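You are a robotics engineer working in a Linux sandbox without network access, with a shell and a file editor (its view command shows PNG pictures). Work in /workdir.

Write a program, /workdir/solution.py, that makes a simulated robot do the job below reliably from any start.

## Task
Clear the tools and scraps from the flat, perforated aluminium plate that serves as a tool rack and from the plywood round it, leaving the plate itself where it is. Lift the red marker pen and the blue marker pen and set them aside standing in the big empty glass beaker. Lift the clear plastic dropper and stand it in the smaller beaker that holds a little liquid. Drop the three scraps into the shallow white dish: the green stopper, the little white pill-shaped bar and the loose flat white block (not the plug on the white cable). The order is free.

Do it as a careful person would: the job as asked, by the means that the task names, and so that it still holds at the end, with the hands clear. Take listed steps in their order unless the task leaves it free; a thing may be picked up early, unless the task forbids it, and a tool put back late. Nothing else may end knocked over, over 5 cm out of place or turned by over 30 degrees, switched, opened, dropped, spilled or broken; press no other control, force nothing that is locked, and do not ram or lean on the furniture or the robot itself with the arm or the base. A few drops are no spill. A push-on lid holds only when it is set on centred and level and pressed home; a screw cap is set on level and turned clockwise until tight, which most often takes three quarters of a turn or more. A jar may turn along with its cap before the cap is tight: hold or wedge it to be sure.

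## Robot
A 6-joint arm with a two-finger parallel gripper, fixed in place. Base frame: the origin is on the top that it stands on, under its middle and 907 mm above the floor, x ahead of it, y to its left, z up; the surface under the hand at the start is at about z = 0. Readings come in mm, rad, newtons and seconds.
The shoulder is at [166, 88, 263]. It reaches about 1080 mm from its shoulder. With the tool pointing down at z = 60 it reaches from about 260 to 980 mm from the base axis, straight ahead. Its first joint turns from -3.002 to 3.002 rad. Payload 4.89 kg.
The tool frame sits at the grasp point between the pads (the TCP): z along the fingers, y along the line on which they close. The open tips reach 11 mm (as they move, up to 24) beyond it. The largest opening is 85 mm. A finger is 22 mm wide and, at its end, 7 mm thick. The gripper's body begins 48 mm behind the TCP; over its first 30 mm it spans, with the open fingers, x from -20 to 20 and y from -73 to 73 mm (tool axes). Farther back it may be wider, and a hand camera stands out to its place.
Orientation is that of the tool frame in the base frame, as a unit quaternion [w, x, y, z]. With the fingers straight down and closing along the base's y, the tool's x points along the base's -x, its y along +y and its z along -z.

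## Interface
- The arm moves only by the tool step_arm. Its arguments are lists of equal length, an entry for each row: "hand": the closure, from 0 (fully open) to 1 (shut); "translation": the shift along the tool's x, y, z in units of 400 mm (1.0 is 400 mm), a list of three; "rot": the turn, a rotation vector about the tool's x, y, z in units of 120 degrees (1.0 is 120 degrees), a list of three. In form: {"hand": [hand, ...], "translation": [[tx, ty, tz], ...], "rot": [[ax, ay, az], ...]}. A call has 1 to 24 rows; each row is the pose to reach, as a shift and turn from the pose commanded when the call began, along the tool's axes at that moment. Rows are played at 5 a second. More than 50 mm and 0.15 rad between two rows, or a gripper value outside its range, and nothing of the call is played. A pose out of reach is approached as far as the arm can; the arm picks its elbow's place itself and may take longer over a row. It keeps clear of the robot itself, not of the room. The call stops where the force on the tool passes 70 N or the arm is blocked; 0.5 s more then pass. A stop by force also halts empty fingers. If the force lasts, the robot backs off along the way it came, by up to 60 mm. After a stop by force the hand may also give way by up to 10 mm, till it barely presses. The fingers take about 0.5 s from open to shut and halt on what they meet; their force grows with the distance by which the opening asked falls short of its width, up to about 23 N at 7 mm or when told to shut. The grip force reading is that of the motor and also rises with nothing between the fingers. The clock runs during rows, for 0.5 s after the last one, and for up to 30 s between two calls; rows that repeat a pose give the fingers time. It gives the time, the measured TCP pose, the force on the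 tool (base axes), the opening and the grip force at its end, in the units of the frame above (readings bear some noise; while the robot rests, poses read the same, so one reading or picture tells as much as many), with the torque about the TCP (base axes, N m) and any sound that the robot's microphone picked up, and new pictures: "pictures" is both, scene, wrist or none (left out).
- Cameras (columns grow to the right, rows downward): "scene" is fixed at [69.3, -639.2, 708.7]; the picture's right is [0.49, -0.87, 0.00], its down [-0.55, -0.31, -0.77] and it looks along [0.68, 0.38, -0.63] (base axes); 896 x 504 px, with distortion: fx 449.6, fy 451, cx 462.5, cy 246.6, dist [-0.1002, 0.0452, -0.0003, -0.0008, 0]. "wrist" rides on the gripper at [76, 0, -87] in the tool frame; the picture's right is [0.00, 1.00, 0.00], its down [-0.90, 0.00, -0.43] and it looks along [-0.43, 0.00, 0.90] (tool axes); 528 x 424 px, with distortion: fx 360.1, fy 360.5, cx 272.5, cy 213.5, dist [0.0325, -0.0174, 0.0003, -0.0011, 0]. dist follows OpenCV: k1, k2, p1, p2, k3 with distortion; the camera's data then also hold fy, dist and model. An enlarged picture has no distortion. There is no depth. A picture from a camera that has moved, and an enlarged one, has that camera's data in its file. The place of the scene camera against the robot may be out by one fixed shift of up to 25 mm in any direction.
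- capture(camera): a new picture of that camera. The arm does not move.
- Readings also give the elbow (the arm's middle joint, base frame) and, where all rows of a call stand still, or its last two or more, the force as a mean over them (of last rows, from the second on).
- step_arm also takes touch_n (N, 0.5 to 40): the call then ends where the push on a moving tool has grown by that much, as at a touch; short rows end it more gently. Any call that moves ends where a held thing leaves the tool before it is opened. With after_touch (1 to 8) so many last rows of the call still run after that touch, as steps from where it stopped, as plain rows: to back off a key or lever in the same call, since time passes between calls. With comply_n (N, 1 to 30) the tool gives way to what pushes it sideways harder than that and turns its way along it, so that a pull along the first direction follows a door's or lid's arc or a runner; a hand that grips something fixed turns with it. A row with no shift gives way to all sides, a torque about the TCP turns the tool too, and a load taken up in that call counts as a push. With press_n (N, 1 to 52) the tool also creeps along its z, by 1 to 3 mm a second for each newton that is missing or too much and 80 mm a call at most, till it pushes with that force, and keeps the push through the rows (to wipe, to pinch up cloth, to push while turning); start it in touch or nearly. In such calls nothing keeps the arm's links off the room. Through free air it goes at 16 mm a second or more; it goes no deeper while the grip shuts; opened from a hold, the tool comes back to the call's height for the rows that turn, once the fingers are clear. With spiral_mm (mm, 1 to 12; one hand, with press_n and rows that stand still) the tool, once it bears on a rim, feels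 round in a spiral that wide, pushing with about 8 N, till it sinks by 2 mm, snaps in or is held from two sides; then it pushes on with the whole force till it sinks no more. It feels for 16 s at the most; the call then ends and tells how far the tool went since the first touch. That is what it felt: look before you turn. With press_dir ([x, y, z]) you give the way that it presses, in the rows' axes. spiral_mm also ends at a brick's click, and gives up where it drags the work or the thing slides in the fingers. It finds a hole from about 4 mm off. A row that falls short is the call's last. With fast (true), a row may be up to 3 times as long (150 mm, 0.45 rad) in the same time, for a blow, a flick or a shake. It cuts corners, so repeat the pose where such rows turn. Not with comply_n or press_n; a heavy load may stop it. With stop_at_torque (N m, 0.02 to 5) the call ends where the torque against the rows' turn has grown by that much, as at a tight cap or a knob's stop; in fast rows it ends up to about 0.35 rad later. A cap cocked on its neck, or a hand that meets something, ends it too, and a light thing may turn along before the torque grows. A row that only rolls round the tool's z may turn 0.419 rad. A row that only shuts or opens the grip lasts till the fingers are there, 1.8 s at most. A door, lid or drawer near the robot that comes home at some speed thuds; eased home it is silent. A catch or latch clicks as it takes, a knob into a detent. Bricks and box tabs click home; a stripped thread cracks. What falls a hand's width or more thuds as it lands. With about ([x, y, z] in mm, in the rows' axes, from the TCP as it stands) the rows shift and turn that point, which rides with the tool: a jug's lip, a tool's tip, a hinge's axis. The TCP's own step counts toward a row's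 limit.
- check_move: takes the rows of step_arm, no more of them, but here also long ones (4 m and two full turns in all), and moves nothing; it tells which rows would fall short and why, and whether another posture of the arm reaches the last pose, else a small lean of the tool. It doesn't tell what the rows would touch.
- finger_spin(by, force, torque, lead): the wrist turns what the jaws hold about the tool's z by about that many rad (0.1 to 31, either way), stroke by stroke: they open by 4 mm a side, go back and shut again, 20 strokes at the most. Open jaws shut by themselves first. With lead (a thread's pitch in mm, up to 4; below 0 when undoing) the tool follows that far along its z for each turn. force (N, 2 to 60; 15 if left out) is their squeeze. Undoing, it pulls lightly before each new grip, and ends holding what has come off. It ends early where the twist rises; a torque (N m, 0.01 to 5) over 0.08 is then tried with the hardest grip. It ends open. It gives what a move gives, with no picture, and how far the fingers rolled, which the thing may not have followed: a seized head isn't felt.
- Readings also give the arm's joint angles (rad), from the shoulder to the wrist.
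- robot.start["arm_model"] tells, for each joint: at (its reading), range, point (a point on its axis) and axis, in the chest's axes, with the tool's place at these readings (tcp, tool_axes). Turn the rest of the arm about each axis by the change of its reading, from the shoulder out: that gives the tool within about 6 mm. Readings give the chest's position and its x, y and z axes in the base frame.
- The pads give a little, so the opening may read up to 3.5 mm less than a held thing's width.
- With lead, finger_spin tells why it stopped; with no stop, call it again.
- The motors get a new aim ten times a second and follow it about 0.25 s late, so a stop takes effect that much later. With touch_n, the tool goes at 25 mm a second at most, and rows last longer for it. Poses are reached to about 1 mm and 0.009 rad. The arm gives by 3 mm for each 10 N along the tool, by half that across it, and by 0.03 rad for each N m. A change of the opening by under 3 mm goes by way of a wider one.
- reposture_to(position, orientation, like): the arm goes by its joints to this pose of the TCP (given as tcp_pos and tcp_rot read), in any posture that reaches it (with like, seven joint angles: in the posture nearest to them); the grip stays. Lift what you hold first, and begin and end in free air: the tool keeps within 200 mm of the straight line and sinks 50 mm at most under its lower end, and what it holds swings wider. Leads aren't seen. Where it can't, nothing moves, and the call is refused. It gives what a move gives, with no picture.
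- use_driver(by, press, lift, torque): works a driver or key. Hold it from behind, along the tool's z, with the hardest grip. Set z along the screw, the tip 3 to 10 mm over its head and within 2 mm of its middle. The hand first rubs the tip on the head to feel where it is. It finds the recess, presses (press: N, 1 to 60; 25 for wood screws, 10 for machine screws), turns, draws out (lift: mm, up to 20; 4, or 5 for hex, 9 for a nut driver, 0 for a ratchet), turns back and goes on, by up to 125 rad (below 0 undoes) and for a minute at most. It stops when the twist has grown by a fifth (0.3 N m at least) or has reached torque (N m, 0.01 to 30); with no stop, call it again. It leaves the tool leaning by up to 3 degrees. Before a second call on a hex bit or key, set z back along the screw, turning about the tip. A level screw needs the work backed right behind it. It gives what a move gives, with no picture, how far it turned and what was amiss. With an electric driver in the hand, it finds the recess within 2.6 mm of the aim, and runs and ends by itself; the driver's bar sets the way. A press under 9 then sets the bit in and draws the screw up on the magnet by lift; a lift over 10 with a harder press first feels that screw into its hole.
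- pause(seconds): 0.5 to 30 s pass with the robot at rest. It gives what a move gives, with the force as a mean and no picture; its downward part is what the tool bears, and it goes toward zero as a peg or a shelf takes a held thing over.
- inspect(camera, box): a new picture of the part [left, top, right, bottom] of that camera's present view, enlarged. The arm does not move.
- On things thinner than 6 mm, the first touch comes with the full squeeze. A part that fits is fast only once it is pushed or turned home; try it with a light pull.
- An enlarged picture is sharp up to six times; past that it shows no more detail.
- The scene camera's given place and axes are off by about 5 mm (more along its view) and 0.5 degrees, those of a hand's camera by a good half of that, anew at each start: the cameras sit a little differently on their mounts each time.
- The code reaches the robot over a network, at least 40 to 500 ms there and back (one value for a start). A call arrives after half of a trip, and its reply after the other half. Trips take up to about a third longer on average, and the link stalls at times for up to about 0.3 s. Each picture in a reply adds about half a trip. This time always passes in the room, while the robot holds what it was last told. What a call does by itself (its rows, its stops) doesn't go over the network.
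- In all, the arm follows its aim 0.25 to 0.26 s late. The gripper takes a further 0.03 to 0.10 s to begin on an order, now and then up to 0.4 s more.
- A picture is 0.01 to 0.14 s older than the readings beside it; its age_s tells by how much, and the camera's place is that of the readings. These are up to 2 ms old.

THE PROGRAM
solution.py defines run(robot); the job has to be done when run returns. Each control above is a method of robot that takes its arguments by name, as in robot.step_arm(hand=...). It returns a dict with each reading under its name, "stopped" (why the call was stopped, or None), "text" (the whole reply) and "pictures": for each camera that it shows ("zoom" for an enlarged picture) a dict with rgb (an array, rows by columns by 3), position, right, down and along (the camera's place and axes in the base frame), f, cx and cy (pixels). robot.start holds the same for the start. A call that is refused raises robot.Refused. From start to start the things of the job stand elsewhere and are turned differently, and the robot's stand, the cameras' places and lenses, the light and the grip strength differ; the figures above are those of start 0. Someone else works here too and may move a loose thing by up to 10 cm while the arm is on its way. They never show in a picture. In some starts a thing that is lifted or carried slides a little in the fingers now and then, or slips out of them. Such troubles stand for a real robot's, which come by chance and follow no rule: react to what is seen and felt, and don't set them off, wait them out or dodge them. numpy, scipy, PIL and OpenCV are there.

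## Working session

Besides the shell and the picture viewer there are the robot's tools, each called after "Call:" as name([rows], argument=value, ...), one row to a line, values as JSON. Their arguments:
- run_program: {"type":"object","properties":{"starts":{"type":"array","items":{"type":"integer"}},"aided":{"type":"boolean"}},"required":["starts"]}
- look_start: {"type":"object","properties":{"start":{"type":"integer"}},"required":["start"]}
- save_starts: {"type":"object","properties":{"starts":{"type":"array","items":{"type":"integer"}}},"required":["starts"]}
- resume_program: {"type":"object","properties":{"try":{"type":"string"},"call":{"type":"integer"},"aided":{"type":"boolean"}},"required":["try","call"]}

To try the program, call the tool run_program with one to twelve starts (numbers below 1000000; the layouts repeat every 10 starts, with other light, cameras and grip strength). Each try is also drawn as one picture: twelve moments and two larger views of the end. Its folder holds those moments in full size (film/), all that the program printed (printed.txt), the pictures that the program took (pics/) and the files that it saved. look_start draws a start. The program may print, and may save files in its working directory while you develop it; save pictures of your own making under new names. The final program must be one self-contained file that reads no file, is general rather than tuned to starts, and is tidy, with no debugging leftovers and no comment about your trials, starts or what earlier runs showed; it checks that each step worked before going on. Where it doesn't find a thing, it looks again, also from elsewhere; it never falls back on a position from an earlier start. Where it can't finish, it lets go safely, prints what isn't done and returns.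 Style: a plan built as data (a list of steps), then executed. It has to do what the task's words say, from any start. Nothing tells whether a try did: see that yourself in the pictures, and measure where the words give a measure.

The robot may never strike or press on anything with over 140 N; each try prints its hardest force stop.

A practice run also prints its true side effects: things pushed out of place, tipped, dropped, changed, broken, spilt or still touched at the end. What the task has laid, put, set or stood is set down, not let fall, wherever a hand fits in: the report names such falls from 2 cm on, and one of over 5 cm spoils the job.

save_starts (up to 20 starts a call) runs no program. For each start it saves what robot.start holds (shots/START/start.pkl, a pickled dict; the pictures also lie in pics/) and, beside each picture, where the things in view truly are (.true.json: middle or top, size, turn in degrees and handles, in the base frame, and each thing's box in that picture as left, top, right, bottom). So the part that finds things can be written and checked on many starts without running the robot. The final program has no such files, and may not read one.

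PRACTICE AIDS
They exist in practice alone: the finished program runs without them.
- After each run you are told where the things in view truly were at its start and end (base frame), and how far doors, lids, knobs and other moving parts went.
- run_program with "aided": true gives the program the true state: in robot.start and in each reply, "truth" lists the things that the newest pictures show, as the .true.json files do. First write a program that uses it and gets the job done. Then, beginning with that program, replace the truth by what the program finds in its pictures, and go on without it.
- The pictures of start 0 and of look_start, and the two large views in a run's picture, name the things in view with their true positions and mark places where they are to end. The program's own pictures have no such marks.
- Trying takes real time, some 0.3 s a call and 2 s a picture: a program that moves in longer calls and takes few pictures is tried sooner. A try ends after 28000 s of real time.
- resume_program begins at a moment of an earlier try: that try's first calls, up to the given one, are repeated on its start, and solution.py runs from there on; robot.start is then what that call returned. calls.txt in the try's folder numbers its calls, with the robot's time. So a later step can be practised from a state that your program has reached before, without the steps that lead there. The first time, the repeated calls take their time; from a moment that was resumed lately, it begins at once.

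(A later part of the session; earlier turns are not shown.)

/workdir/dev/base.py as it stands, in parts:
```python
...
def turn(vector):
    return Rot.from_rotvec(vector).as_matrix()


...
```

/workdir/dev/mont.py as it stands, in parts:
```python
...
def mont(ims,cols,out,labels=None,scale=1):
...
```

View /workdir/dev/m0.png

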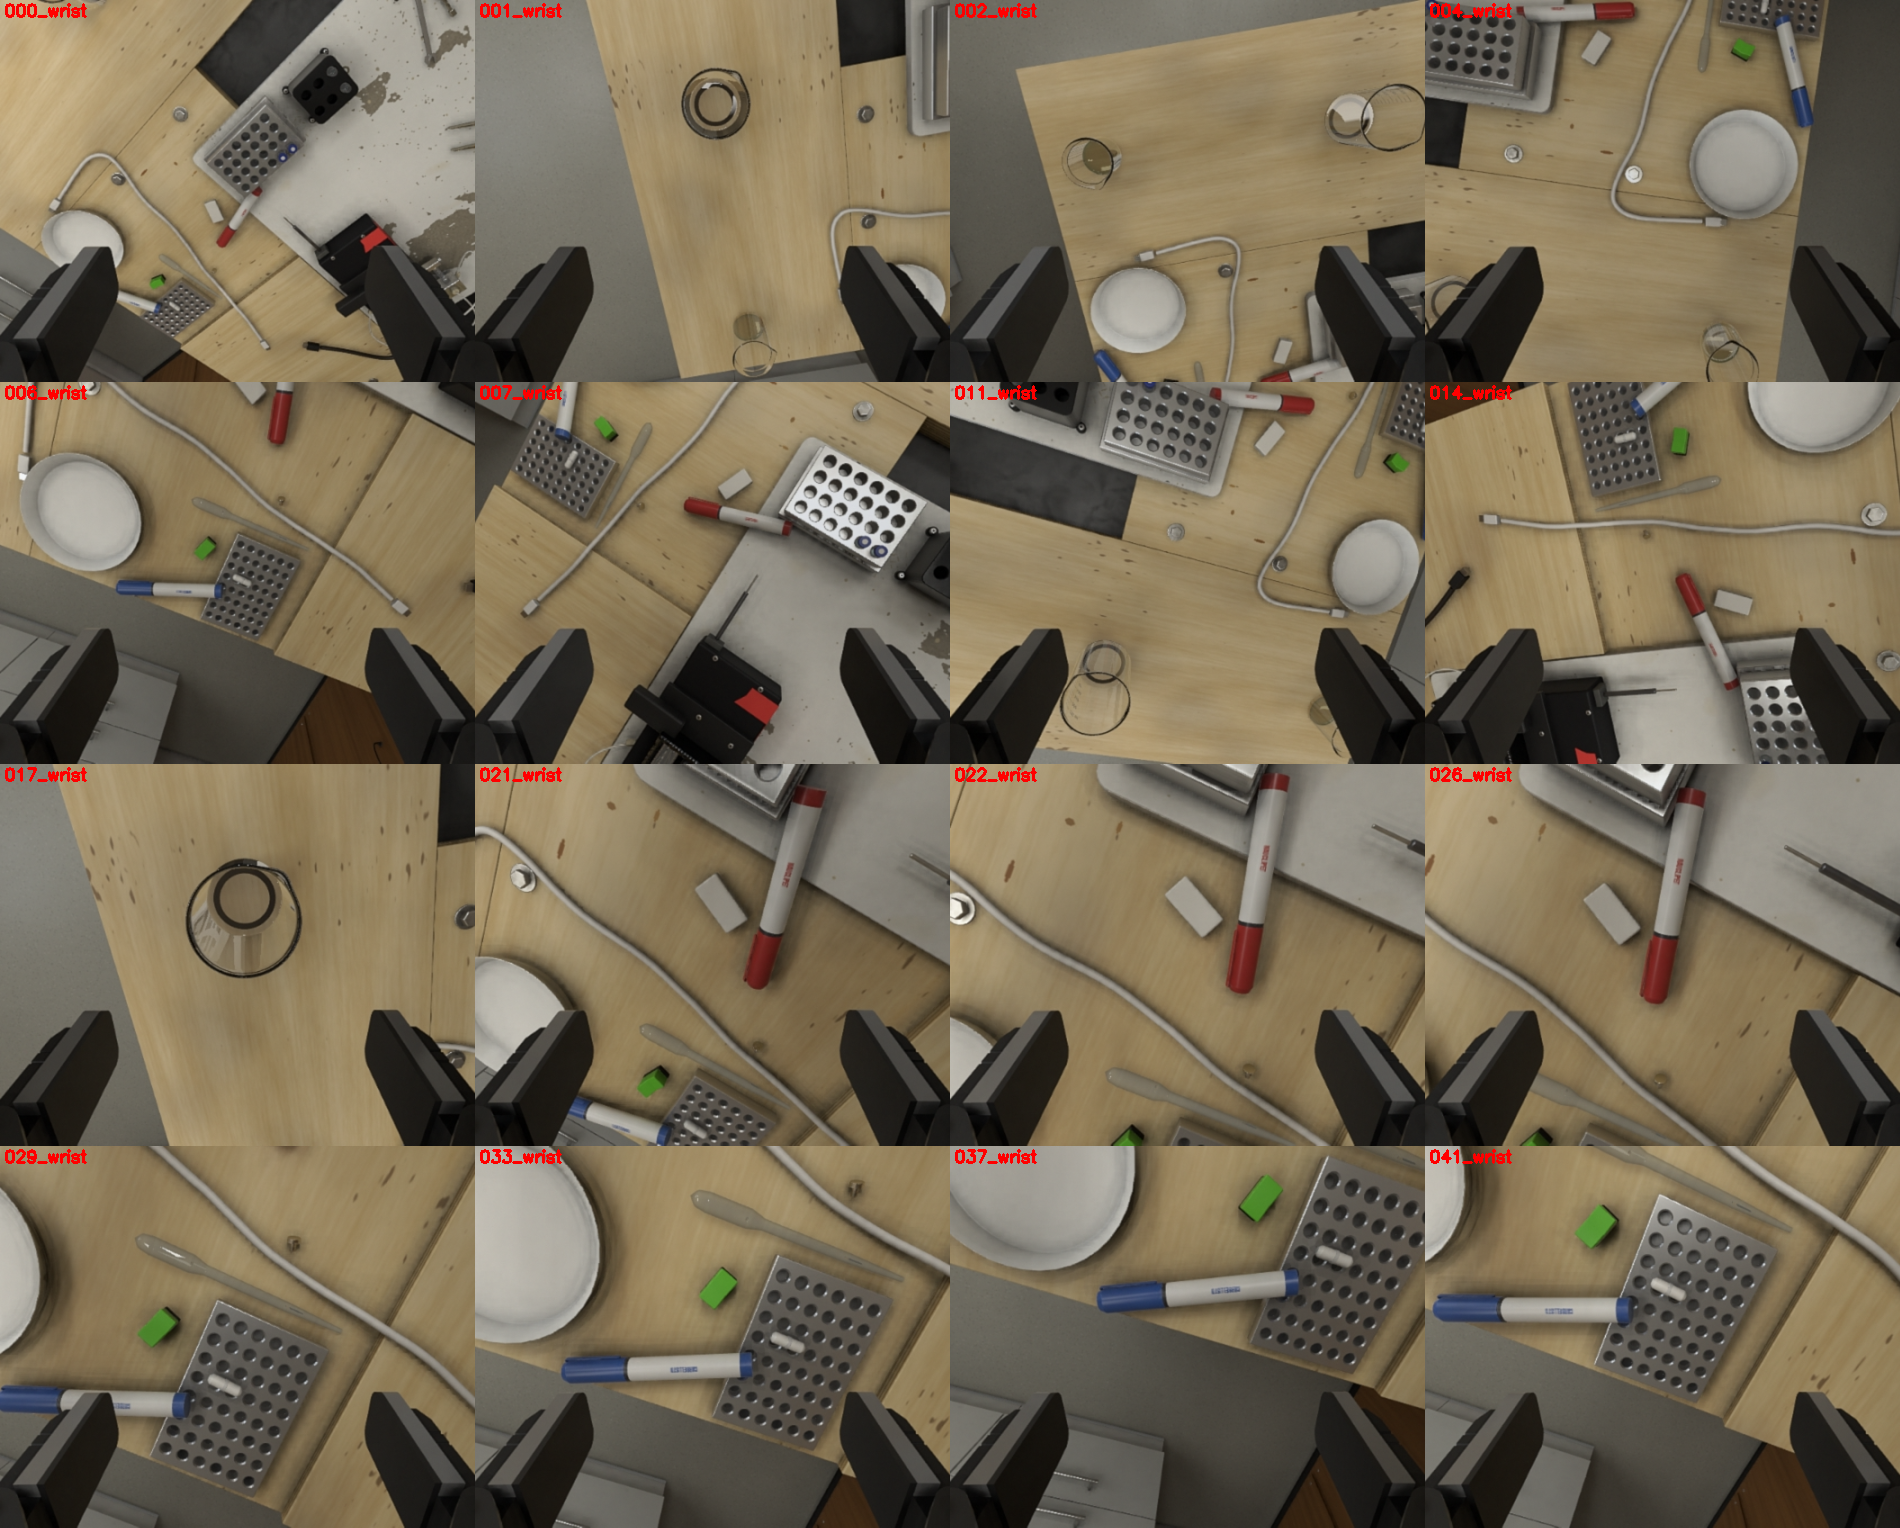

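Call:
run_program(starts=[12,13,14,15,16,17,18,19], aided=true)

```text
start 12: the program ran to its end; ended at 74 s after 30 calls; force stops 0; side effects: none; picture: runs/004_start12/film.png
truly, at the start (base frame, mm): marker pen middle [848.0, -205.0, 21.0], turned 45.0 degrees; lab beaker middle [272.0, -318.0, 48.0], turned 92.0 degrees; marker pen middle [824.0, -336.0, 9.0], turned -102.0 degrees; dropper middle [811.0, -210.0, 7.0], turned 45.0 degrees; small beaker middle [450.0, -572.0, 37.0], turned -56.0 degrees; green tube stopper middle [887.0, -224.0, 22.0], turned -27.0 degrees; weighing boat middle [728.0, -389.0, 10.0], turned -45.0 degrees; white ptfe spacer middle [697.0, -198.0, 4.0], turned -122.0 degrees; large stir bar middle [971.0, -244.0, 4.0], turned -146.0 degrees
truly, at the end (base frame, mm): marker pen middle [848.0, -205.0, 21.0], turned 45.0 degrees; lab beaker middle [272.0, -318.0, 48.0], turned 92.0 degrees; marker pen middle [824.0, -336.0, 9.0], turned -102.0 degrees; dropper middle [811.0, -210.0, 7.0], turned 45.0 degrees; small beaker middle [450.0, -572.0, 37.0], turned -56.0 degrees; green tube stopper middle [887.0, -224.0, 22.0], turned -27.0 degrees; weighing boat middle [728.0, -389.0, 10.0], turned -45.0 degrees; white ptfe spacer middle [697.0, -198.0, 4.0], turned -122.0 degrees; large stir bar middle [971.0, -244.0, 4.0], turned -146.0 degrees; aluminum well plate middle [888.0, -244.0, 6.0], turned -45.0 degrees; white data connector middle [978.0, -68.0, 16.0], turned 30.0 degrees; white data cable middle [731.0, -237.0, 6.0]; white data connector middle [659.0, -427.0, 4.0], turned -40.0 degrees; needle sampling tool middle [758.0, 133.0, 54.0], turned -45.0 degrees; solvent vial cap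 middle [829.0, 151.0, 67.0], turned -45.0 degrees; aluminum vial block middle [552.0, -96.0, 33.0], turned -45.0 degrees
0
0
0
0
0
0
0
dropper 1
marker pen[(824.0, -336.0, 9.0)] 4
marker pen[(848.0, -205.0, 21.0)] 3
green tube stopper 4

start 13: the program ran to its end; ended at 85 s after 30 calls; force stops 0; side effects: none; picture: runs/004_start13/film.png
truly, at the start (base frame, mm): marker pen middle [651.0, -325.0, 9.0], turned -130.0 degrees; lab beaker middle [309.0, -321.0, 48.0], turned 144.0 degrees; marker pen middle [806.0, -366.0, 9.0], turned -43.0 degrees; dropper middle [776.0, -245.0, 7.0], turned 45.0 degrees; small beaker middle [439.0, -609.0, 37.0], turned -140.0 degrees; green tube stopper middle [816.0, -322.0, 10.0], turned -103.0 degrees; weighing boat middle [693.0, -424.0, 10.0], turned -45.0 degrees; white ptfe spacer middle [610.0, -263.0, 4.0], turned 179.0 degrees; open vial middle [426.0, -19.0, 58.0], turned -45.0 degrees; vial cap middle [504.0, -80.0, 65.0], turned -45.0 degrees; vial cap middle [517.0, -93.0, 65.0], turned -45.0 degrees; open vial middle [407.0, -38.0, 58.0], turned -45.0 degrees; sample vial middle [504.0, -80.0, 49.0], turned -45.0 degrees; sample vial middle [517.0, -93.0, 49.0], turned -45.0 degrees; steel tweezers middle [480.0, 216.0, 18.0], turned 100.0 degrees; second tweezer leg middle [477.0, 204.0, 18.0], turned to 0.0 degrees (shut 0.0, open 4.0)
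truly, at the end (base frame, mm): marker pen middle [651.0, -325.0, 9.0], turned -130.0 degrees; lab beaker middle [309.0, -321.0, 48.0], turned 144.0 degrees; marker pen middle [806.0, -366.0, 9.0], turned -43.0 degrees; dropper middle [776.0, -245.0, 7.0], turned 45.0 degrees; small beaker middle [439.0, -609.0, 37.0], turned -140.0 degrees; green tube stopper middle [816.0, -322.0, 10.0], turned -103.0 degrees; weighing boat middle [693.0, -424.0, 10.0], turned -45.0 degrees; white ptfe spacer middle [610.0, -263.0, 4.0], turned 179.0 degrees; large stir bar middle [865.0, -331.0, 16.0], turned 119.0 degrees; aluminum well plate middle [853.0, -279.0, 6.0], turned -45.0 degrees; white data cable middle [698.0, -273.0, 6.0]; white data connector middle [623.0, -463.0, 4.0], turned -40.0 degrees; black power connector middle [943.0, -9.0, 18.0], turned -102.0 degrees; aluminum vial block middle [516.0, -131.0, 33.0], turned -45.0 degrees; vial cap middle [517.0, -93.0, 65.0], turned -45.0 degrees; sample vial middle [517.0, -93.0, 49.0], turned -45.0 degrees
truly, parts that move: second tweezer leg turns from 0 (shut) to 4 (open) degrees: 0 at the start, 0 to 0 on the way, 0 at the end
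0
0
0
0
0
0
0
marker pen[(806.0, -366.0, 9.0)] 4
green tube stopper 3
large stir bar 3

start 14: the program ran to its end; ended at 78 s after 30 calls; force stops 0; side effects: none; picture: runs/004_start14/film.png
truly, at the start (base frame, mm): marker pen middle [822.0, -172.0, 18.0], turned -107.0 degrees; lab beaker middle [360.0, -381.0, 48.0], turned -17.0 degrees; marker pen middle [915.0, -342.0, 21.0], turned 45.0 degrees; dropper middle [682.0, -264.0, 7.0], turned -62.0 degrees; small beaker middle [393.0, -544.0, 37.0], turned -46.0 degrees; green tube stopper middle [837.0, -409.0, 10.0], turned -164.0 degrees; weighing boat middle [728.0, -460.0, 10.0], turned -45.0 degrees; white ptfe spacer middle [592.0, -337.0, 4.0], turned 145.0 degrees; large stir bar middle [811.0, -374.0, 4.0], turned 68.0 degrees
truly, at the end (base frame, mm): marker pen middle [822.0, -172.0, 18.0], turned -107.0 degrees; lab beaker middle [360.0, -381.0, 48.0], turned -17.0 degrees; marker pen middle [915.0, -342.0, 21.0], turned 45.0 degrees; dropper middle [682.0, -264.0, 7.0], turned -62.0 degrees; small beaker middle [393.0, -544.0, 37.0], turned -46.0 degrees; green tube stopper middle [837.0, -409.0, 10.0], turned -164.0 degrees; weighing boat middle [728.0, -460.0, 10.0], turned -45.0 degrees; white ptfe spacer middle [592.0, -337.0, 4.0], turned 145.0 degrees; large stir bar middle [811.0, -374.0, 4.0], turned 68.0 degrees; aluminum well plate middle [888.0, -314.0, 6.0], turned -45.0 degrees; white data cable middle [731.0, -308.0, 6.0]; white data connector middle [978.0, -138.0, 16.0], turned 30.0 degrees; white data connector middle [659.0, -498.0, 4.0], turned -40.0 degrees; aluminum vial block middle [552.0, -167.0, 33.0], turned -45.0 degrees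; vial cap middle [552.0, -129.0, 65.0], turned -45.0 degrees; needle sampling tool middle [758.0, 62.0, 54.0], turned -45.0 degrees
0
0
0
0
0
0
0
large stir bar 4
marker pen[(822.0, -172.0, 18.0)] 1
green tube stopper 3
marker pen[(915.0, -342.0, 21.0)] 1

start 15: the program ran to its end; ended at 72 s after 30 calls; force stops 0; side effects: none; picture: runs/004_start15/film.png
truly, at the start (base frame, mm): marker pen middle [788.0, -84.0, 20.0], turned 61.0 degrees; lab beaker middle [442.0, -264.0, 48.0], turned -127.0 degrees; marker pen middle [887.0, -242.0, 21.0], turned 48.0 degrees; dropper middle [776.0, -174.0, 7.0], turned 45.0 degrees; small beaker middle [411.0, -494.0, 37.0], turned 173.0 degrees; green tube stopper middle [798.0, -247.0, 10.0], turned -40.0 degrees; weighing boat middle [716.0, -358.0, 10.0], turned 45.0 degrees; white ptfe spacer middle [637.0, -166.0, 4.0], turned -31.0 degrees; large stir bar middle [840.0, -184.0, 16.0], turned 144.0 degrees; white data connector middle [623.0, -392.0, 4.0], turned -40.0 degrees
truly, at the end (base frame, mm): marker pen middle [788.0, -84.0, 20.0], turned 61.0 degrees; lab beaker middle [442.0, -264.0, 48.0], turned -127.0 degrees; marker pen middle [887.0, -242.0, 21.0], turned 48.0 degrees; dropper middle [776.0, -174.0, 7.0], turned 45.0 degrees; small beaker middle [411.0, -494.0, 37.0], turned 173.0 degrees; green tube stopper middle [798.0, -247.0, 10.0], turned -40.0 degrees; weighing boat middle [716.0, -358.0, 10.0], turned 45.0 degrees; white ptfe spacer middle [637.0, -166.0, 4.0], turned -31.0 degrees; large stir bar middle [840.0, -184.0, 16.0], turned 144.0 degrees; aluminum well plate middle [853.0, -208.0, 6.0], turned -45.0 degrees; white data connector middle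 [943.0, -32.0, 16.0], turned 30.0 degrees; white data cable middle [696.0, -201.0, 6.0]; black power connector middle [943.0, 62.0, 18.0], turned -102.0 degrees; white data connector middle [623.0, -392.0, 4.0], turned -40.0 degrees; aluminum vial block middle [516.0, -61.0, 33.0], turned -45.0 degrees
0
0
0
0
0
0
0
green tube stopper 1
large stir bar 2
marker pen[(887.0, -242.0, 21.0)] 3

start 16: the program ran to its end; ended at 77 s after 30 calls; force stops 0; side effects: none; picture: runs/004_start16/film.png
truly, at the start (base frame, mm): marker pen middle [705.0, -124.0, 9.0], turned -120.0 degrees; lab beaker middle [229.0, -326.0, 48.0], turned -4.0 degrees; marker pen middle [879.0, -306.0, 21.0], turned 45.0 degrees; dropper middle [672.0, -214.0, 7.0], turned -43.0 degrees; small beaker middle [484.0, -628.0, 37.0], turned 175.0 degrees; green tube stopper middle [863.0, -240.0, 22.0], turned -45.0 degrees; weighing boat middle [693.0, -424.0, 10.0], turned -45.0 degrees; white ptfe spacer middle [643.0, -241.0, 4.0], turned -38.0 degrees; large stir bar middle [854.0, -369.0, 4.0], turned 92.0 degrees; white data connector middle [623.0, -463.0, 4.0], turned -40.0 degrees
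truly, at the end (base frame, mm): marker pen middle [705.0, -124.0, 9.0], turned -120.0 degrees; lab beaker middle [229.0, -326.0, 48.0], turned -4.0 degrees; marker pen middle [879.0, -306.0, 21.0], turned 45.0 degrees; dropper middle [672.0, -214.0, 7.0], turned -43.0 degrees; small beaker middle [484.0, -628.0, 37.0], turned 175.0 degrees; green tube stopper middle [863.0, -240.0, 22.0], turned -45.0 degrees; weighing boat middle [693.0, -424.0, 10.0], turned -45.0 degrees; white ptfe spacer middle [643.0, -241.0, 4.0], turned -38.0 degrees; large stir bar middle [854.0, -369.0, 4.0], turned 92.0 degrees; aluminum well plate middle [853.0, -279.0, 6.0], turned -45.0 degrees; white data cable middle [696.0, -272.0, 6.0]; white data connector middle [943.0, -103.0, 16.0], turned 30.0 degrees; black power connector middle [943.0, -9.0, 18.0], turned -102.0 degrees; white data connector middle [623.0, -463.0, 4.0], turned -40.0 degrees; aluminum vial block middle [516.0, -132.0, 33.0], turned -45.0 degrees; solvent vial middle [789.0, 112.0, 67.0], turned -45.0 degrees
0
0
0
0
0
0
0
large stir bar 3
green tube stopper 4
marker pen[(879.0, -306.0, 21.0)] 3

start 17: the program ran to its end; ended at 77 s after 30 calls; force stops 0; side effects: none; picture: runs/004_start17/film.png
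truly, at the start (base frame, mm): marker pen middle [589.0, -227.0, 9.0], turned -13.0 degrees; lab beaker middle [308.0, -339.0, 48.0], turned -177.0 degrees; marker pen middle [839.0, -331.0, 15.0], turned -114.0 degrees; dropper middle [731.0, -132.0, 3.0], turned 71.0 degrees; small beaker middle [522.0, -380.0, 37.0], turned 22.0 degrees; green tube stopper middle [871.0, -230.0, 22.0], turned 168.0 degrees; weighing boat middle [728.0, -389.0, 10.0], turned -45.0 degrees; white ptfe spacer middle [790.0, -123.0, 4.0], turned -121.0 degrees; large stir bar middle [818.0, -254.0, 4.0], turned -145.0 degrees; vial cap middle [552.0, -58.0, 65.0], turned -45.0 degrees; aluminum vial block middle [552.0, -96.0, 33.0], turned -45.0 degrees; vial cap middle [539.0, -45.0, 65.0], turned -45.0 degrees; sample vial middle [552.0, -58.0, 49.0], turned -45.0 degrees; open vial middle [442.0, -3.0, 58.0], turned -45.0 degrees; sample vial middle [539.0, -45.0, 49.0], turned -45.0 degrees; white data connector middle [659.0, -427.0, 4.0], turned -40.0 degrees
truly, at the end (base frame, mm): marker pen middle [589.0, -227.0, 9.0], turned -13.0 degrees; lab beaker middle [308.0, -339.0, 48.0], turned -177.0 degrees; marker pen middle [839.0, -331.0, 15.0], turned -114.0 degrees; dropper middle [731.0, -132.0, 3.0], turned 71.0 degrees; small beaker middle [522.0, -380.0, 37.0], turned 22.0 degrees; green tube stopper middle [871.0, -230.0, 22.0], turned 168.0 degrees; weighing boat middle [728.0, -389.0, 10.0], turned -45.0 degrees; white ptfe spacer middle [790.0, -123.0, 4.0], turned -121.0 degrees; large stir bar middle [818.0, -254.0, 4.0], turned -145.0 degrees; aluminum well plate middle [888.0, -243.0, 6.0], turned -45.0 degrees; screw middle [796.0, -167.0, 5.0], turned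 -25.0 degrees; white data cable middle [731.0, -237.0, 6.0]; white data connector middle [978.0, -67.0, 16.0], turned 30.0 degrees; black power connector middle [979.0, 27.0, 18.0], turned -102.0 degrees; white data connector middle [659.0, -427.0, 4.0], turned -40.0 degrees; aluminum vial block middle [552.0, -96.0, 33.0], turned -45.0 degrees
0
0
0
0
0
0
0
large stir bar 2
marker pen[(839.0, -331.0, 15.0)] 4
green tube stopper 4

start 18: the program ran to its end; ended at 74 s after 30 calls; force stops 0; side effects: none; picture: runs/004_start18/film.png
truly, at the start (base frame, mm): marker pen middle [679.0, -98.0, 9.0], turned -150.0 degrees; lab beaker middle [549.0, -568.0, 48.0], turned -130.0 degrees; marker pen middle [844.0, -271.0, 21.0], turned 45.0 degrees; dropper middle [574.0, -159.0, 12.0], turned -173.0 degrees; small beaker middle [286.0, -383.0, 37.0], turned 23.0 degrees; green tube stopper middle [827.0, -205.0, 22.0], turned -45.0 degrees; weighing boat middle [658.0, -389.0, 10.0], turned -45.0 degrees; white ptfe spacer middle [692.0, -280.0, 4.0], turned 2.0 degrees; large stir bar middle [750.0, -314.0, 4.0], turned 58.0 degrees; open vial middle [390.0, 16.0, 58.0], turned -45.0 degrees; open vial middle [371.0, -3.0, 58.0], turned -45.0 degrees; vial cap middle [468.0, -45.0, 65.0], turned -45.0 degrees; vial cap middle [481.0, -58.0, 65.0], turned -45.0 degrees; sample vial middle [468.0, -45.0, 49.0], turned -45.0 degrees; sample vial middle [481.0, -58.0, 49.0], turned -45.0 degrees; washer middle [375.0, 27.0, 14.0], turned -47.0 degrees
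truly, at the end (base frame, mm): marker pen middle [679.0, -98.0, 9.0], turned -150.0 degrees; lab beaker middle [549.0, -568.0, 48.0], turned -130.0 degrees; marker pen middle [844.0, -271.0, 21.0], turned 45.0 degrees; dropper middle [574.0, -159.0, 12.0], turned -173.0 degrees; small beaker middle [286.0, -383.0, 37.0], turned 23.0 degrees; green tube stopper middle [827.0, -205.0, 22.0], turned -45.0 degrees; weighing boat middle [658.0, -389.0, 10.0], turned -45.0 degrees; white ptfe spacer middle [692.0, -280.0, 4.0], turned 2.0 degrees; large stir bar middle [750.0, -314.0, 4.0], turned 58.0 degrees; aluminum well plate middle [817.0, -243.0, 6.0], turned -45.0 degrees; white data connector middle [908.0, -67.0, 16.0], turned 30.0 degrees; white data cable middle [661.0, -237.0, 6.0]; black power connector middle [908.0, 27.0, 18.0], turned -102.0 degrees; white data connector middle [588.0, -427.0, 4.0], turned -40.0 degrees; aluminum vial block middle [481.0, -96.0, 33.0], turned -45.0 degrees; solvent vial middle [753.0, 147.0, 67.0], turned -45.0 degrees
0
0
0
0
0
0
0
green tube stopper 1
marker pen[(844.0, -271.0, 21.0)] 4

start 19: the program ran to its end; ended at 70 s after 30 calls; force stops 0; side effects: none; picture: runs/004_start19/film.png
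truly, at the start (base frame, mm): marker pen middle [715.0, -207.0, 13.0], turned 106.0 degrees; lab beaker middle [357.0, -418.0, 48.0], turned -145.0 degrees; marker pen middle [816.0, -373.0, 16.0], turned -145.0 degrees; dropper middle [636.0, -357.0, 5.0], turned 17.0 degrees; small beaker middle [477.0, -533.0, 37.0], turned 42.0 degrees; green tube stopper middle [896.0, -243.0, 10.0], turned -41.0 degrees; weighing boat middle [693.0, -425.0, 10.0], turned -45.0 degrees; white ptfe spacer middle [768.0, -336.0, 4.0], turned -91.0 degrees; large stir bar middle [789.0, -295.0, 4.0], turned -124.0 degrees; vial cap middle [517.0, -93.0, 65.0], turned -45.0 degrees; vial cap middle [504.0, -80.0, 65.0], turned -45.0 degrees; aluminum vial block middle [516.0, -131.0, 33.0], turned -45.0 degrees; white data connector middle [623.0, -462.0, 4.0], turned -40.0 degrees; white data cable middle [696.0, -272.0, 6.0]; sample vial middle [517.0, -93.0, 49.0], turned -45.0 degrees; sample vial middle [504.0, -80.0, 49.0], turned -45.0 degrees
truly, at the end (base frame, mm): marker pen middle [715.0, -207.0, 13.0], turned 106.0 degrees; lab beaker middle [357.0, -418.0, 48.0], turned -145.0 degrees; marker pen middle [816.0, -373.0, 16.0], turned -145.0 degrees; dropper middle [636.0, -357.0, 5.0], turned 17.0 degrees; small beaker middle [477.0, -533.0, 37.0], turned 42.0 degrees; green tube stopper middle [896.0, -243.0, 10.0], turned -41.0 degrees; weighing boat middle [693.0, -425.0, 10.0], turned -45.0 degrees; white ptfe spacer middle [768.0, -336.0, 4.0], turned -91.0 degrees; large stir bar middle [789.0, -295.0, 4.0], turned -124.0 degrees; aluminum well plate middle [853.0, -279.0, 6.0], turned -45.0 degrees; white data connector middle [943.0, -103.0, 16.0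], turned 29.0 degrees; white data cable middle [696.0, -272.0, 6.0]; black power connector middle [943.0, -9.0, 18.0], turned -102.0 degrees; solvent vial middle [789.0, 112.0, 67.0], turned -45.0 degrees; white data connector middle [623.0, -462.0, 4.0], turned -40.0 degrees; needle sampling tool middle [723.0, 98.0, 54.0], turned -45.0 degrees
0
0
0
0
0
0
0
white ptfe spacer 1
large stir bar 1
marker pen[(816.0, -373.0, 16.0)] 4
green tube stopper 3
```

```bash
cd /workdir; cat > dev/data.py <<'EOF'
import pickle,glob,numpy as np
RUNS={int(d.split('start')[-1]):d for d in sorted(glob.glob('/workdir/runs/00[34]_start*'))}
def load(s): return pickle.load(open(RUNS[s]+'/log.pkl','rb'))
EOF
cd dev; python3 -c "
from data import *; from mont import *
ims=[];lab=[]
for s in RUNS:
    log,truth=load(s)
    for key in ('stir','dropper'):
        r=[r for r in log if key in r['tag']][2]
        ims.append(r['pictures']['wrist']['rgb'][:330,40:490,::-1]); lab.append(f'{s} {key}')
    if s==12:
        for k,v in truth.items(): print(k,v['centre'],v.get('size'),v.get('yaw'),v.get('foot_top_z'))
mont(ims,4,'m0.png',lab,0.95)
"
```

```text
marker pen[(848.0, -205.0, 21.0)] [848.0, -205.0, 21.0] [135.0, 20.0, 18.0] 45.0 [12.0, 30.0]
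lab beaker [272.0, -318.0, 48.0] [75.0, 71.0, 95.0] 92.0 [0.0, 95.0]
marker pen[(824.0, -336.0, 9.0)] [824.0, -336.0, 9.0] [135.0, 20.0, 18.0] -102.0 [0.0, 18.0]
dropper [811.0, -210.0, 7.0] [155.0, 13.0, 14.0] 45.0 [0.0, 14.0]
small beaker [450.0, -572.0, 37.0] [57.0, 56.0, 73.0] -56.0 [0.0, 73.0]
green tube stopper [887.0, -224.0, 22.0] [14.0, 24.0, 19.0] -27.0 [12.0, 31.0]
weighing boat [728.0, -389.0, 10.0] [136.0, 133.0, 19.0] -45.0 [0.0, 19.0]
white ptfe spacer [697.0, -198.0, 4.0] [40.0, 20.0, 8.0] -122.0 [0.0, 8.0]
large stir bar [971.0, -244.0, 4.0] [25.0, 9.0, 9.0] -146.0 [0.0, 9.0]
white data connector [659.0, -427.0, 4.0] [28.0, 12.0, 7.0] -40.0 [0.0, 7.0]
white data cable [731.0, -237.0, 6.0] None None None
aluminum well plate [888.0, -244.0, 6.0] [128.0, 86.0, 12.0] -45.0 [0.0, 12.0]
screw [796.0, -168.0, 5.0] [11.0, 9.0, 9.0] -25.0 [0.0, 9.0]
vial cap [552.0, -58.0, 65.0] [13.0, 12.0, 6.0] -45.0 [61.0, 68.0]
aluminum vial block [552.0, -96.0, 33.0] [128.0, 86.0, 40.0] -45.0 [13.0, 53.0]
sample vial [539.0, -45.0, 49.0] [12.0, 12.0, 32.0] -45.0 [33.0, 65.0]
open vial [461.0, 16.0, 58.0] [12.0, 12.0, 32.0] -45.0 [42.0, 74.0]
black power connector [979.0, 26.0, 18.0] [34.0, 14.0, 11.0] -102.0 [12.0, 23.0]
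solvent vial [824.0, 147.0, 67.0] [28.0, 28.0, 94.0] -45.0 [52.0, 82.0]
needle sampling tool [758.0, 133.0, 54.0] [236.0, 390.0, 83.0] -45.0 [13.0, 96.0]
solvent vial cap [829.0, 151.0, 67.0] [27.0, 27.0, 89.0] -45.0 [52.0, 81.0]
```

View /workdir/dev/m0.png

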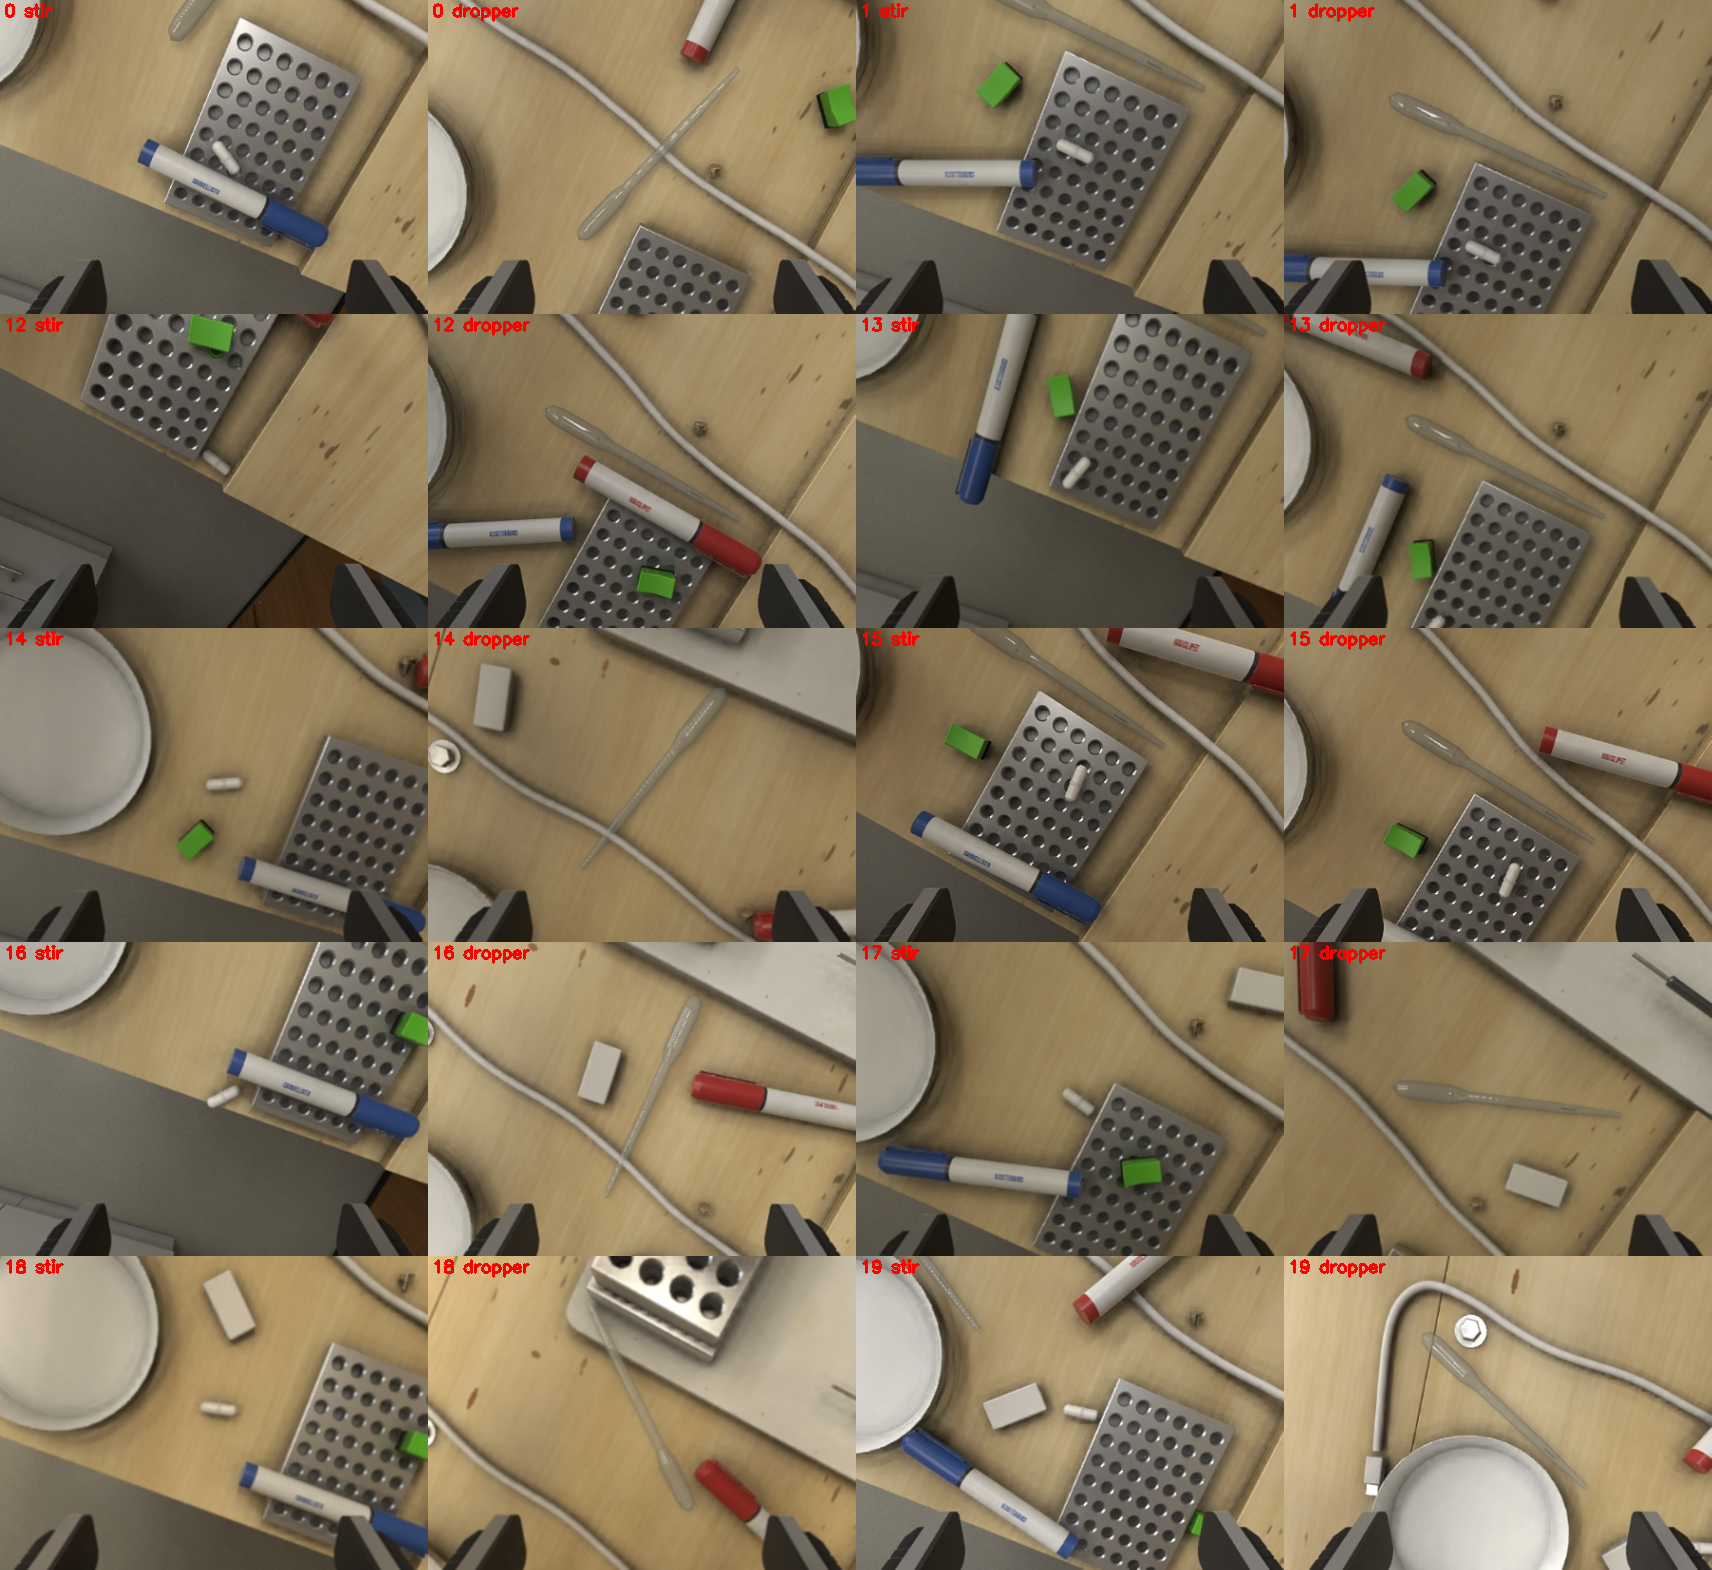

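```bash
cd /workdir/dev; cat > vis.py <<'EOF'
from base import *
from functools import cached_property
from scipy import ndimage, optimize

def blur(image, sigma):
    return cv2.GaussianBlur(image, (0, 0), sigma)

def disc(radius):
    size = 2 * int(round(radius)) + 1
    return cv2.getStructuringElement(cv2.MORPH_ELLIPSE, (size, size))

def ramp(value, low, high):
    return np.clip((value - low) / (high - low), 0, 1).astype(np.float32)

class Shot:
    def __init__(self, reply, mount):
        picture = reply["pictures"]["wrist"]
        self.K = np.array([[picture["f"], 0, picture["cx"]], [0, picture["fy"], picture["cy"]], [0, 0, 1]])
        size = picture["rgb"].shape[1::-1]
        maps = cv2.initUndistortRectifyMap(self.K, np.array(picture["dist"]), None, self.K, size, cv2.CV_32FC1)
        self.rgb = cv2.remap(picture["rgb"], *maps, cv2.INTER_CUBIC, borderMode=cv2.BORDER_REPLICATE).astype(np.float32)
        self.given = np.array(picture["position"]), Rot.from_matrix(np.column_stack(
            [picture["right"], picture["down"], picture["along"]])).as_matrix()
        self.mount(mount)
        self.open = np.ones(size[::-1], np.float32)
        for poly in ([(0,340),(110,266),(152,266),(160,315),(115,424),(0,424)],[(528,335),(440,266),(398,266),(392,315),(435,424),(528,424)]):
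            cv2.fillPoly(self.open,[np.array(poly)],0)

    def mount(self, error):
        self.eye = self.given[0] + self.given[1] @ error[:3]
        self.axes = self.given[1] @ turn(error[3:])

    def project(self, points):
        local = (points - self.eye) @ (self.axes @ self.K.T)
        return local[..., :2] / np.maximum(local[..., 2:], 1.0)

    def rays(self, pixels):
        flat = (np.asarray(pixels, float) - self.K[:2, 2]) / np.diag(self.K)[:2]
        return flat @ self.axes[:, :2].T + self.axes[:, 2]

    def on_level(self, pixels, z):
        rays = self.rays(pixels)
        return self.eye + rays * ((z - self.eye[2]) / np.minimum(rays[..., 2], -1e-3))[..., None]

    def at(self, image, pixels):
        flat = pixels.reshape(-1, 2).astype(np.float32)
        count = len(flat)
        flat = np.resize(flat, (-(-count // 256), 256, 2))
        values = cv2.remap(image, flat, None, cv2.INTER_LINEAR)
        return values.reshape(-1, *image.shape[2:])[:count].reshape(pixels.shape[:-1] + image.shape[2:])

    def sample(self, image, points):
        return self.at(image, self.project(points))

    @cached_property
    def tone(self):
        r, g, b = np.log(blur(self.rgb, 0.6) + 6).transpose(2, 0, 1)
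        return (r + g + b) / 3, (r + g) / 2 - b, r - g

    @cached_property
    def timber(self):
        light, yellow, red = self.tone
        rough = (yellow > 0.22) & (yellow < 0.9) & (red > 0.03) & (red < 0.33) & (light > 4.2) & (self.open > 0)
        return [np.median(c[rough]) for c in self.tone]

    @cached_property
    def wood(self):
        light, yellow, red = self.tone
        l0, y0, r0 = self.timber
        return ramp(yellow - y0, -0.22, -0.12) * ramp(red - r0, -0.15, -0.08) * ramp(red - r0, 0.35, 0.2) * self.open

def calibrate(shots, verbose=False):
    error = np.zeros(6)
    grid = np.stack(np.meshgrid(np.arange(150, 1000, 2.5), np.arange(-750, 0, 2.5), [0.0]), -1).reshape(-1, 3)
    for sigma in (5.0, 3.0, 1.8, 1.0):
        layers = []
        for shot in shots:
            mask = cv2.erode((shot.wood > 0.5).astype(np.float32), disc(3), borderValue=0)
            def mean(s):
                return blur(shot.tone[0] * mask, s) / (blur(mask, s) + 1e-4)
            band = mean(sigma) - mean(2.5 * sigma)
            layers.append(np.dstack([band, *np.gradient(band)[::-1], cv2.erode(mask, disc(sigma + 1), borderValue=0)]))
        seen = sum(shot.sample(layer, grid)[:, 3] > 0.99 for shot, layer in zip(shots, layers))
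        points = grid[seen > 1]
        for _ in range(6):
            values, slopes, weights = [], [], []
            for shot, layer in zip(shots, layers):
                shot.mount(error)
                pixels = shot.project(points)
                found = shot.at(layer, pixels)
                columns = []
                for nudge in np.diag([0.1] * 3 + [2e-4] * 3):
                    shot.mount(error + nudge)
                    columns.append(((shot.project(points) - pixels) * found[:, 1:3]).sum(1) / nudge.sum())
                values.append(found[:, 0])
                slopes.append(np.column_stack(columns))
                weights.append(found[:, 3] > 0.99)
            values, slopes, weights = np.array(values), np.array(slopes), np.array(weights, float)
            share = weights / np.maximum(weights.sum(0), 1)
            misfit = (values - (values * share).sum(0))[weights > 0]
            slopes = (slopes - (slopes * share[..., None]).sum(0))[weights > 0]
            spread = 1.5 * np.median(abs(misfit))
            weighted = slopes.T / (spread ** 2 + misfit ** 2 / 4) / (20 * sigma ** 2)
            prior = np.diag(1 / np.array([3.0] * 3 + [0.005] * 3) ** 2)
            error = error - np.linalg.solve(weighted @ slopes + prior, weighted @ misfit + prior @ error)
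        if verbose: print(sigma, error*[1,1,1,57.3,57.3,57.3], spread, np.median(abs(values[weights>0]))*1.5)
    for shot in shots:
        shot.mount(error)
    return error
EOF
cat > t_cal.py <<'EOF'
from vis import *; from data import *; import time
np.set_printoptions(precision=2,suppress=True,linewidth=150)
E={}
for s in RUNS:
    log,truth=load(s)
    shots=[Shot(r,np.zeros(6)) for r in log if r['tag'] in('survey','start')]
    t=time.time(); E[s]=calibrate(shots,s==0); print(s,E[s]*[1,1,1,57.3,57.3,57.3],time.time()-t, np.array(shots[1].timber),np.array(shots[4].timber))
    e=calibrate([Shot(r,np.zeros(6)) for r in log[1:8]+log[8::3]]); print('   ',e*[1,1,1,57.3,57.3,57.3])
pickle.dump(E,open('E.pkl','wb'))
EOF
python3 t_cal.py
```

```text
5.0 [-0.2   1.38  2.02  0.12 -0.21  0.06] 0.004313587490469218 0.016491573
3.0 [-0.55  2.23  1.63  0.22 -0.18  0.05] 0.0034652769681997597 0.012431521
1.8 [-0.77  2.2   1.29  0.22 -0.16  0.06] 0.0028074983507394794 0.009243671
1.0 [-1.13  1.67  1.02  0.15 -0.12  0.05] 0.0022987931151874363 0.0068070963
0 [-1.13  1.67  1.02  0.15 -0.12  0.05] 2.2296042442321777 [5.12 0.35 0.12] [5.02 0.38 0.13]
    [-1.76  0.22  0.8  -0.02 -0.05  0.05]
1 [ 1.95  2.61 10.95 -0.03  0.02  0.11] 2.0591228008270264 [4.92 0.35 0.12] [4.79 0.38 0.13]
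    [ 1.05  1.44 11.01 -0.17  0.13  0.11]
12 [ 1.76  1.77 -2.78 -0.36  0.31 -0.08] 1.8673582077026367 [5.03 0.35 0.13] [4.95 0.38 0.14]
    [ 1.86  2.02 -2.69 -0.32  0.28 -0.06]
13 [ 0.71 -1.76 -2.95 -0.03 -0.03 -0.32] 1.9044876098632812 [4.96 0.38 0.13] [4.84 0.41 0.14]
    [ 0.35 -1.5  -3.14  0.   -0.   -0.31]
14 [-0.8  -1.98  1.25 -0.36 -0.14  0.16] 2.252047538757324 [4.97 0.39 0.14] [4.91 0.42 0.15]
    [-1.06 -1.67  1.09 -0.31 -0.12  0.15]
15 [ 1.39 -1.51 -2.81 -0.27  0.2  -0.01] 1.9329967498779297 [4.98 0.39 0.14] [4.79 0.41 0.15]
    [ 1.36 -1.16 -2.61 -0.21  0.2   0.01]
16 [-0.56 -2.82 -6.42 -0.48 -0.18 -0.01] 1.95719313621521 [4.99 0.36 0.13] [4.98 0.39 0.13]
    [-0.9  -2.88 -6.4  -0.48 -0.15  0.02]
17 [ 0.55 -3.51  4.63 -0.02 -0.12 -0.14] 1.9840373992919922 [4.94 0.4  0.13] [4.83 0.42 0.14]
    [ 0.56 -2.67  4.32  0.1  -0.15 -0.07]
18 [ 1.7  -0.49 -0.86 -0.2   0.03 -0.32] 1.9031810760498047 [5.02 0.42 0.15] [4.93 0.45 0.16]
    [ 1.51 -0.31 -0.87 -0.17  0.04 -0.3 ]
19 [ 0.32  2.13 -2.08  0.17 -0.46 -0.03] 2.0485141277313232 [5.17 0.32 0.12] [4.97 0.36 0.13]
    [-0.33  0.74 -2.06  0.   -0.38 -0.04]
```

```bash
cd /workdir/dev; cat > hm.py <<'EOF'
from vis import *
LEVELS = np.concatenate([np.arange(-3, 33, 1.5), np.arange(33, 112, 3.5)])

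def smooth_costs(cost, small, large):
    total = np.zeros_like(cost)
    for volume, out in ((cost, total), (cost.transpose(1, 0, 2), total.transpose(1, 0, 2))):
        for order in (range(len(volume)), range(len(volume) - 1, -1, -1)):
            run = np.zeros_like(volume[0])
            for i in order:
                best = np.minimum(run, large)
                best[:, 1:] = np.minimum(best[:, 1:], run[:, :-1] + small)
                best[:, :-1] = np.minimum(best[:, :-1], run[:, 1:] + small)
                run = volume[i] + best
                run -= run.min(1, keepdims=True)
                out[i] += run
    return total

def heights_seen(shot, others):
    rows, cols = shot.open.shape
    corners = np.float32([[0, 0], [cols, 0], [cols, rows / 2], [0, rows / 2]])
    def box(a): return cv2.blur(a, (5, 5))
    def layers(s): return np.dstack([s.tone[0], (s.tone[1]-s.timber[1]), s.open])
    own = layers(shot)
    mean = box(own[..., 0]); spread = box(own[..., 0] ** 2) - mean ** 2
    noise = np.percentile(spread[shot.open > 0], 15)+1e-5
    cost = np.empty((rows, cols, len(LEVELS) + 1), np.float32)
    sources=[layers(o) for o in others]
    for k, z in enumerate([*LEVELS, -900]):
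        parts, seen = [], []
        for other,source in zip(others,sources):
            H = cv2.getPerspectiveTransform(corners, np.float32(other.project(shot.on_level(corners, z))))
            warped = cv2.warpPerspective(source, H, (cols, rows), flags=cv2.INTER_LINEAR | cv2.WARP_INVERSE_MAP)
            light = np.ascontiguousarray(warped[..., 0])
            m = box(light); v = box(light ** 2) - m ** 2
            c = box(light * own[..., 0]) - m * mean
            misfit = (v + spread - 2 * c) / (v + spread + 4 * noise)
            misfit = np.minimum(misfit, 1) + np.minimum(abs(warped[..., 1] - own[..., 1]) * 3, 0.5)
            parts.append(np.where(warped[..., 2] > 0.99, misfit, 0.45))
        cost[..., k] = 0.5*np.mean(parts, 0)+0.5*np.min(parts,0)
    cost[..., :-1] += (LEVELS.clip(0) * 0.001).astype(np.float32)
    cost[..., -1] = np.minimum(cost[..., -1], 0.5)
    total = smooth_costs(cost, 0.35, 2.5)
    best = total.argmin(2)
    return np.append(LEVELS, np.nan)[best], np.take_along_axis(cost,best[...,None],2)[...,0]

def height_cloud(shots):
    maps = [heights_seen(s, [o for o in shots if o is not s])[0] for s in shots]
    clouds=[]
    for shot, z in zip(shots, maps):
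        v, u = np.nonzero(np.isfinite(z) & (shot.open > 0))
        points = shot.on_level(np.column_stack([u, v]), z[v, u])
        votes = 0
        for other, theirs in zip(shots, maps):
            if other is not shot:
                uu, vv = np.rint(other.project(points)).astype(int).T
                inside = (uu >= 0) & (vv >= 0) & (uu < z.shape[1]) & (vv < z.shape[0])
                uu, vv = uu * inside, vv * inside
                votes = votes + (inside & (other.open[vv, uu] > 0) & (abs(theirs[vv, uu] - points[:, 2]) < 2 + 0.04 * points[:, 2]))
        clouds.append(points[votes > 0])
    return np.vstack(clouds), maps
EOF
cat > t_hm.py <<'EOF'
from hm import *; from data import *; from mont import *; import time,sys
E=pickle.load(open('E.pkl','rb'))
def col(z):
    c=cv2.applyColorMap(np.uint8(np.clip((np.nan_to_num(z)+3)/36,0,1)*255),cv2.COLORMAP_TURBO); c[~np.isfinite(z)]=0; c[np.nan_to_num(z)>40]=255; return c
ims=[]
for a in sys.argv[1:]:
    s,key=a.split(':'); s=int(s)
    log,truth=load(s)
    rs=[r for r in log if key in r['tag']][:3]
    shots=[Shot(r,E[s]) for r in rs]; c=np.array(truth[rs[0]['tag']]['centre'])
    t=time.time(); P,maps=height_cloud(shots); print(time.time()-t)
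    ij=np.floor((P[:,:2]-c[:2]+106)).astype(int); ok=((ij>=0)&(ij<212)).all(1)
    H=np.full((212,212),-10.); np.maximum.at(H,(ij[ok,0],ij[ok,1]),P[ok,2]); H[H<-9]=np.nan
    g=np.stack(np.meshgrid(np.arange(424)/2-106+c[0],np.arange(424)/2-106+c[1],[8.],indexing='ij'),-1)[:,:,0]
    ims+=[shots[2].sample(shots[2].rgb,g).clip(0,255).astype(np.uint8)[...,::-1],cv2.resize(col(H),None,fx=2,fy=2,interpolation=0)]
mont(ims,4,'m0.png')
EOF
python3 t_hm.py 12:stir 0:stir 19:dropper 18:dropper 19:stopper 1:675
```

```text
1.7651183605194092
1.7393395900726318
1.8305957317352295
1.8478381633758545
1.8801648616790771
1.9180567264556885
```

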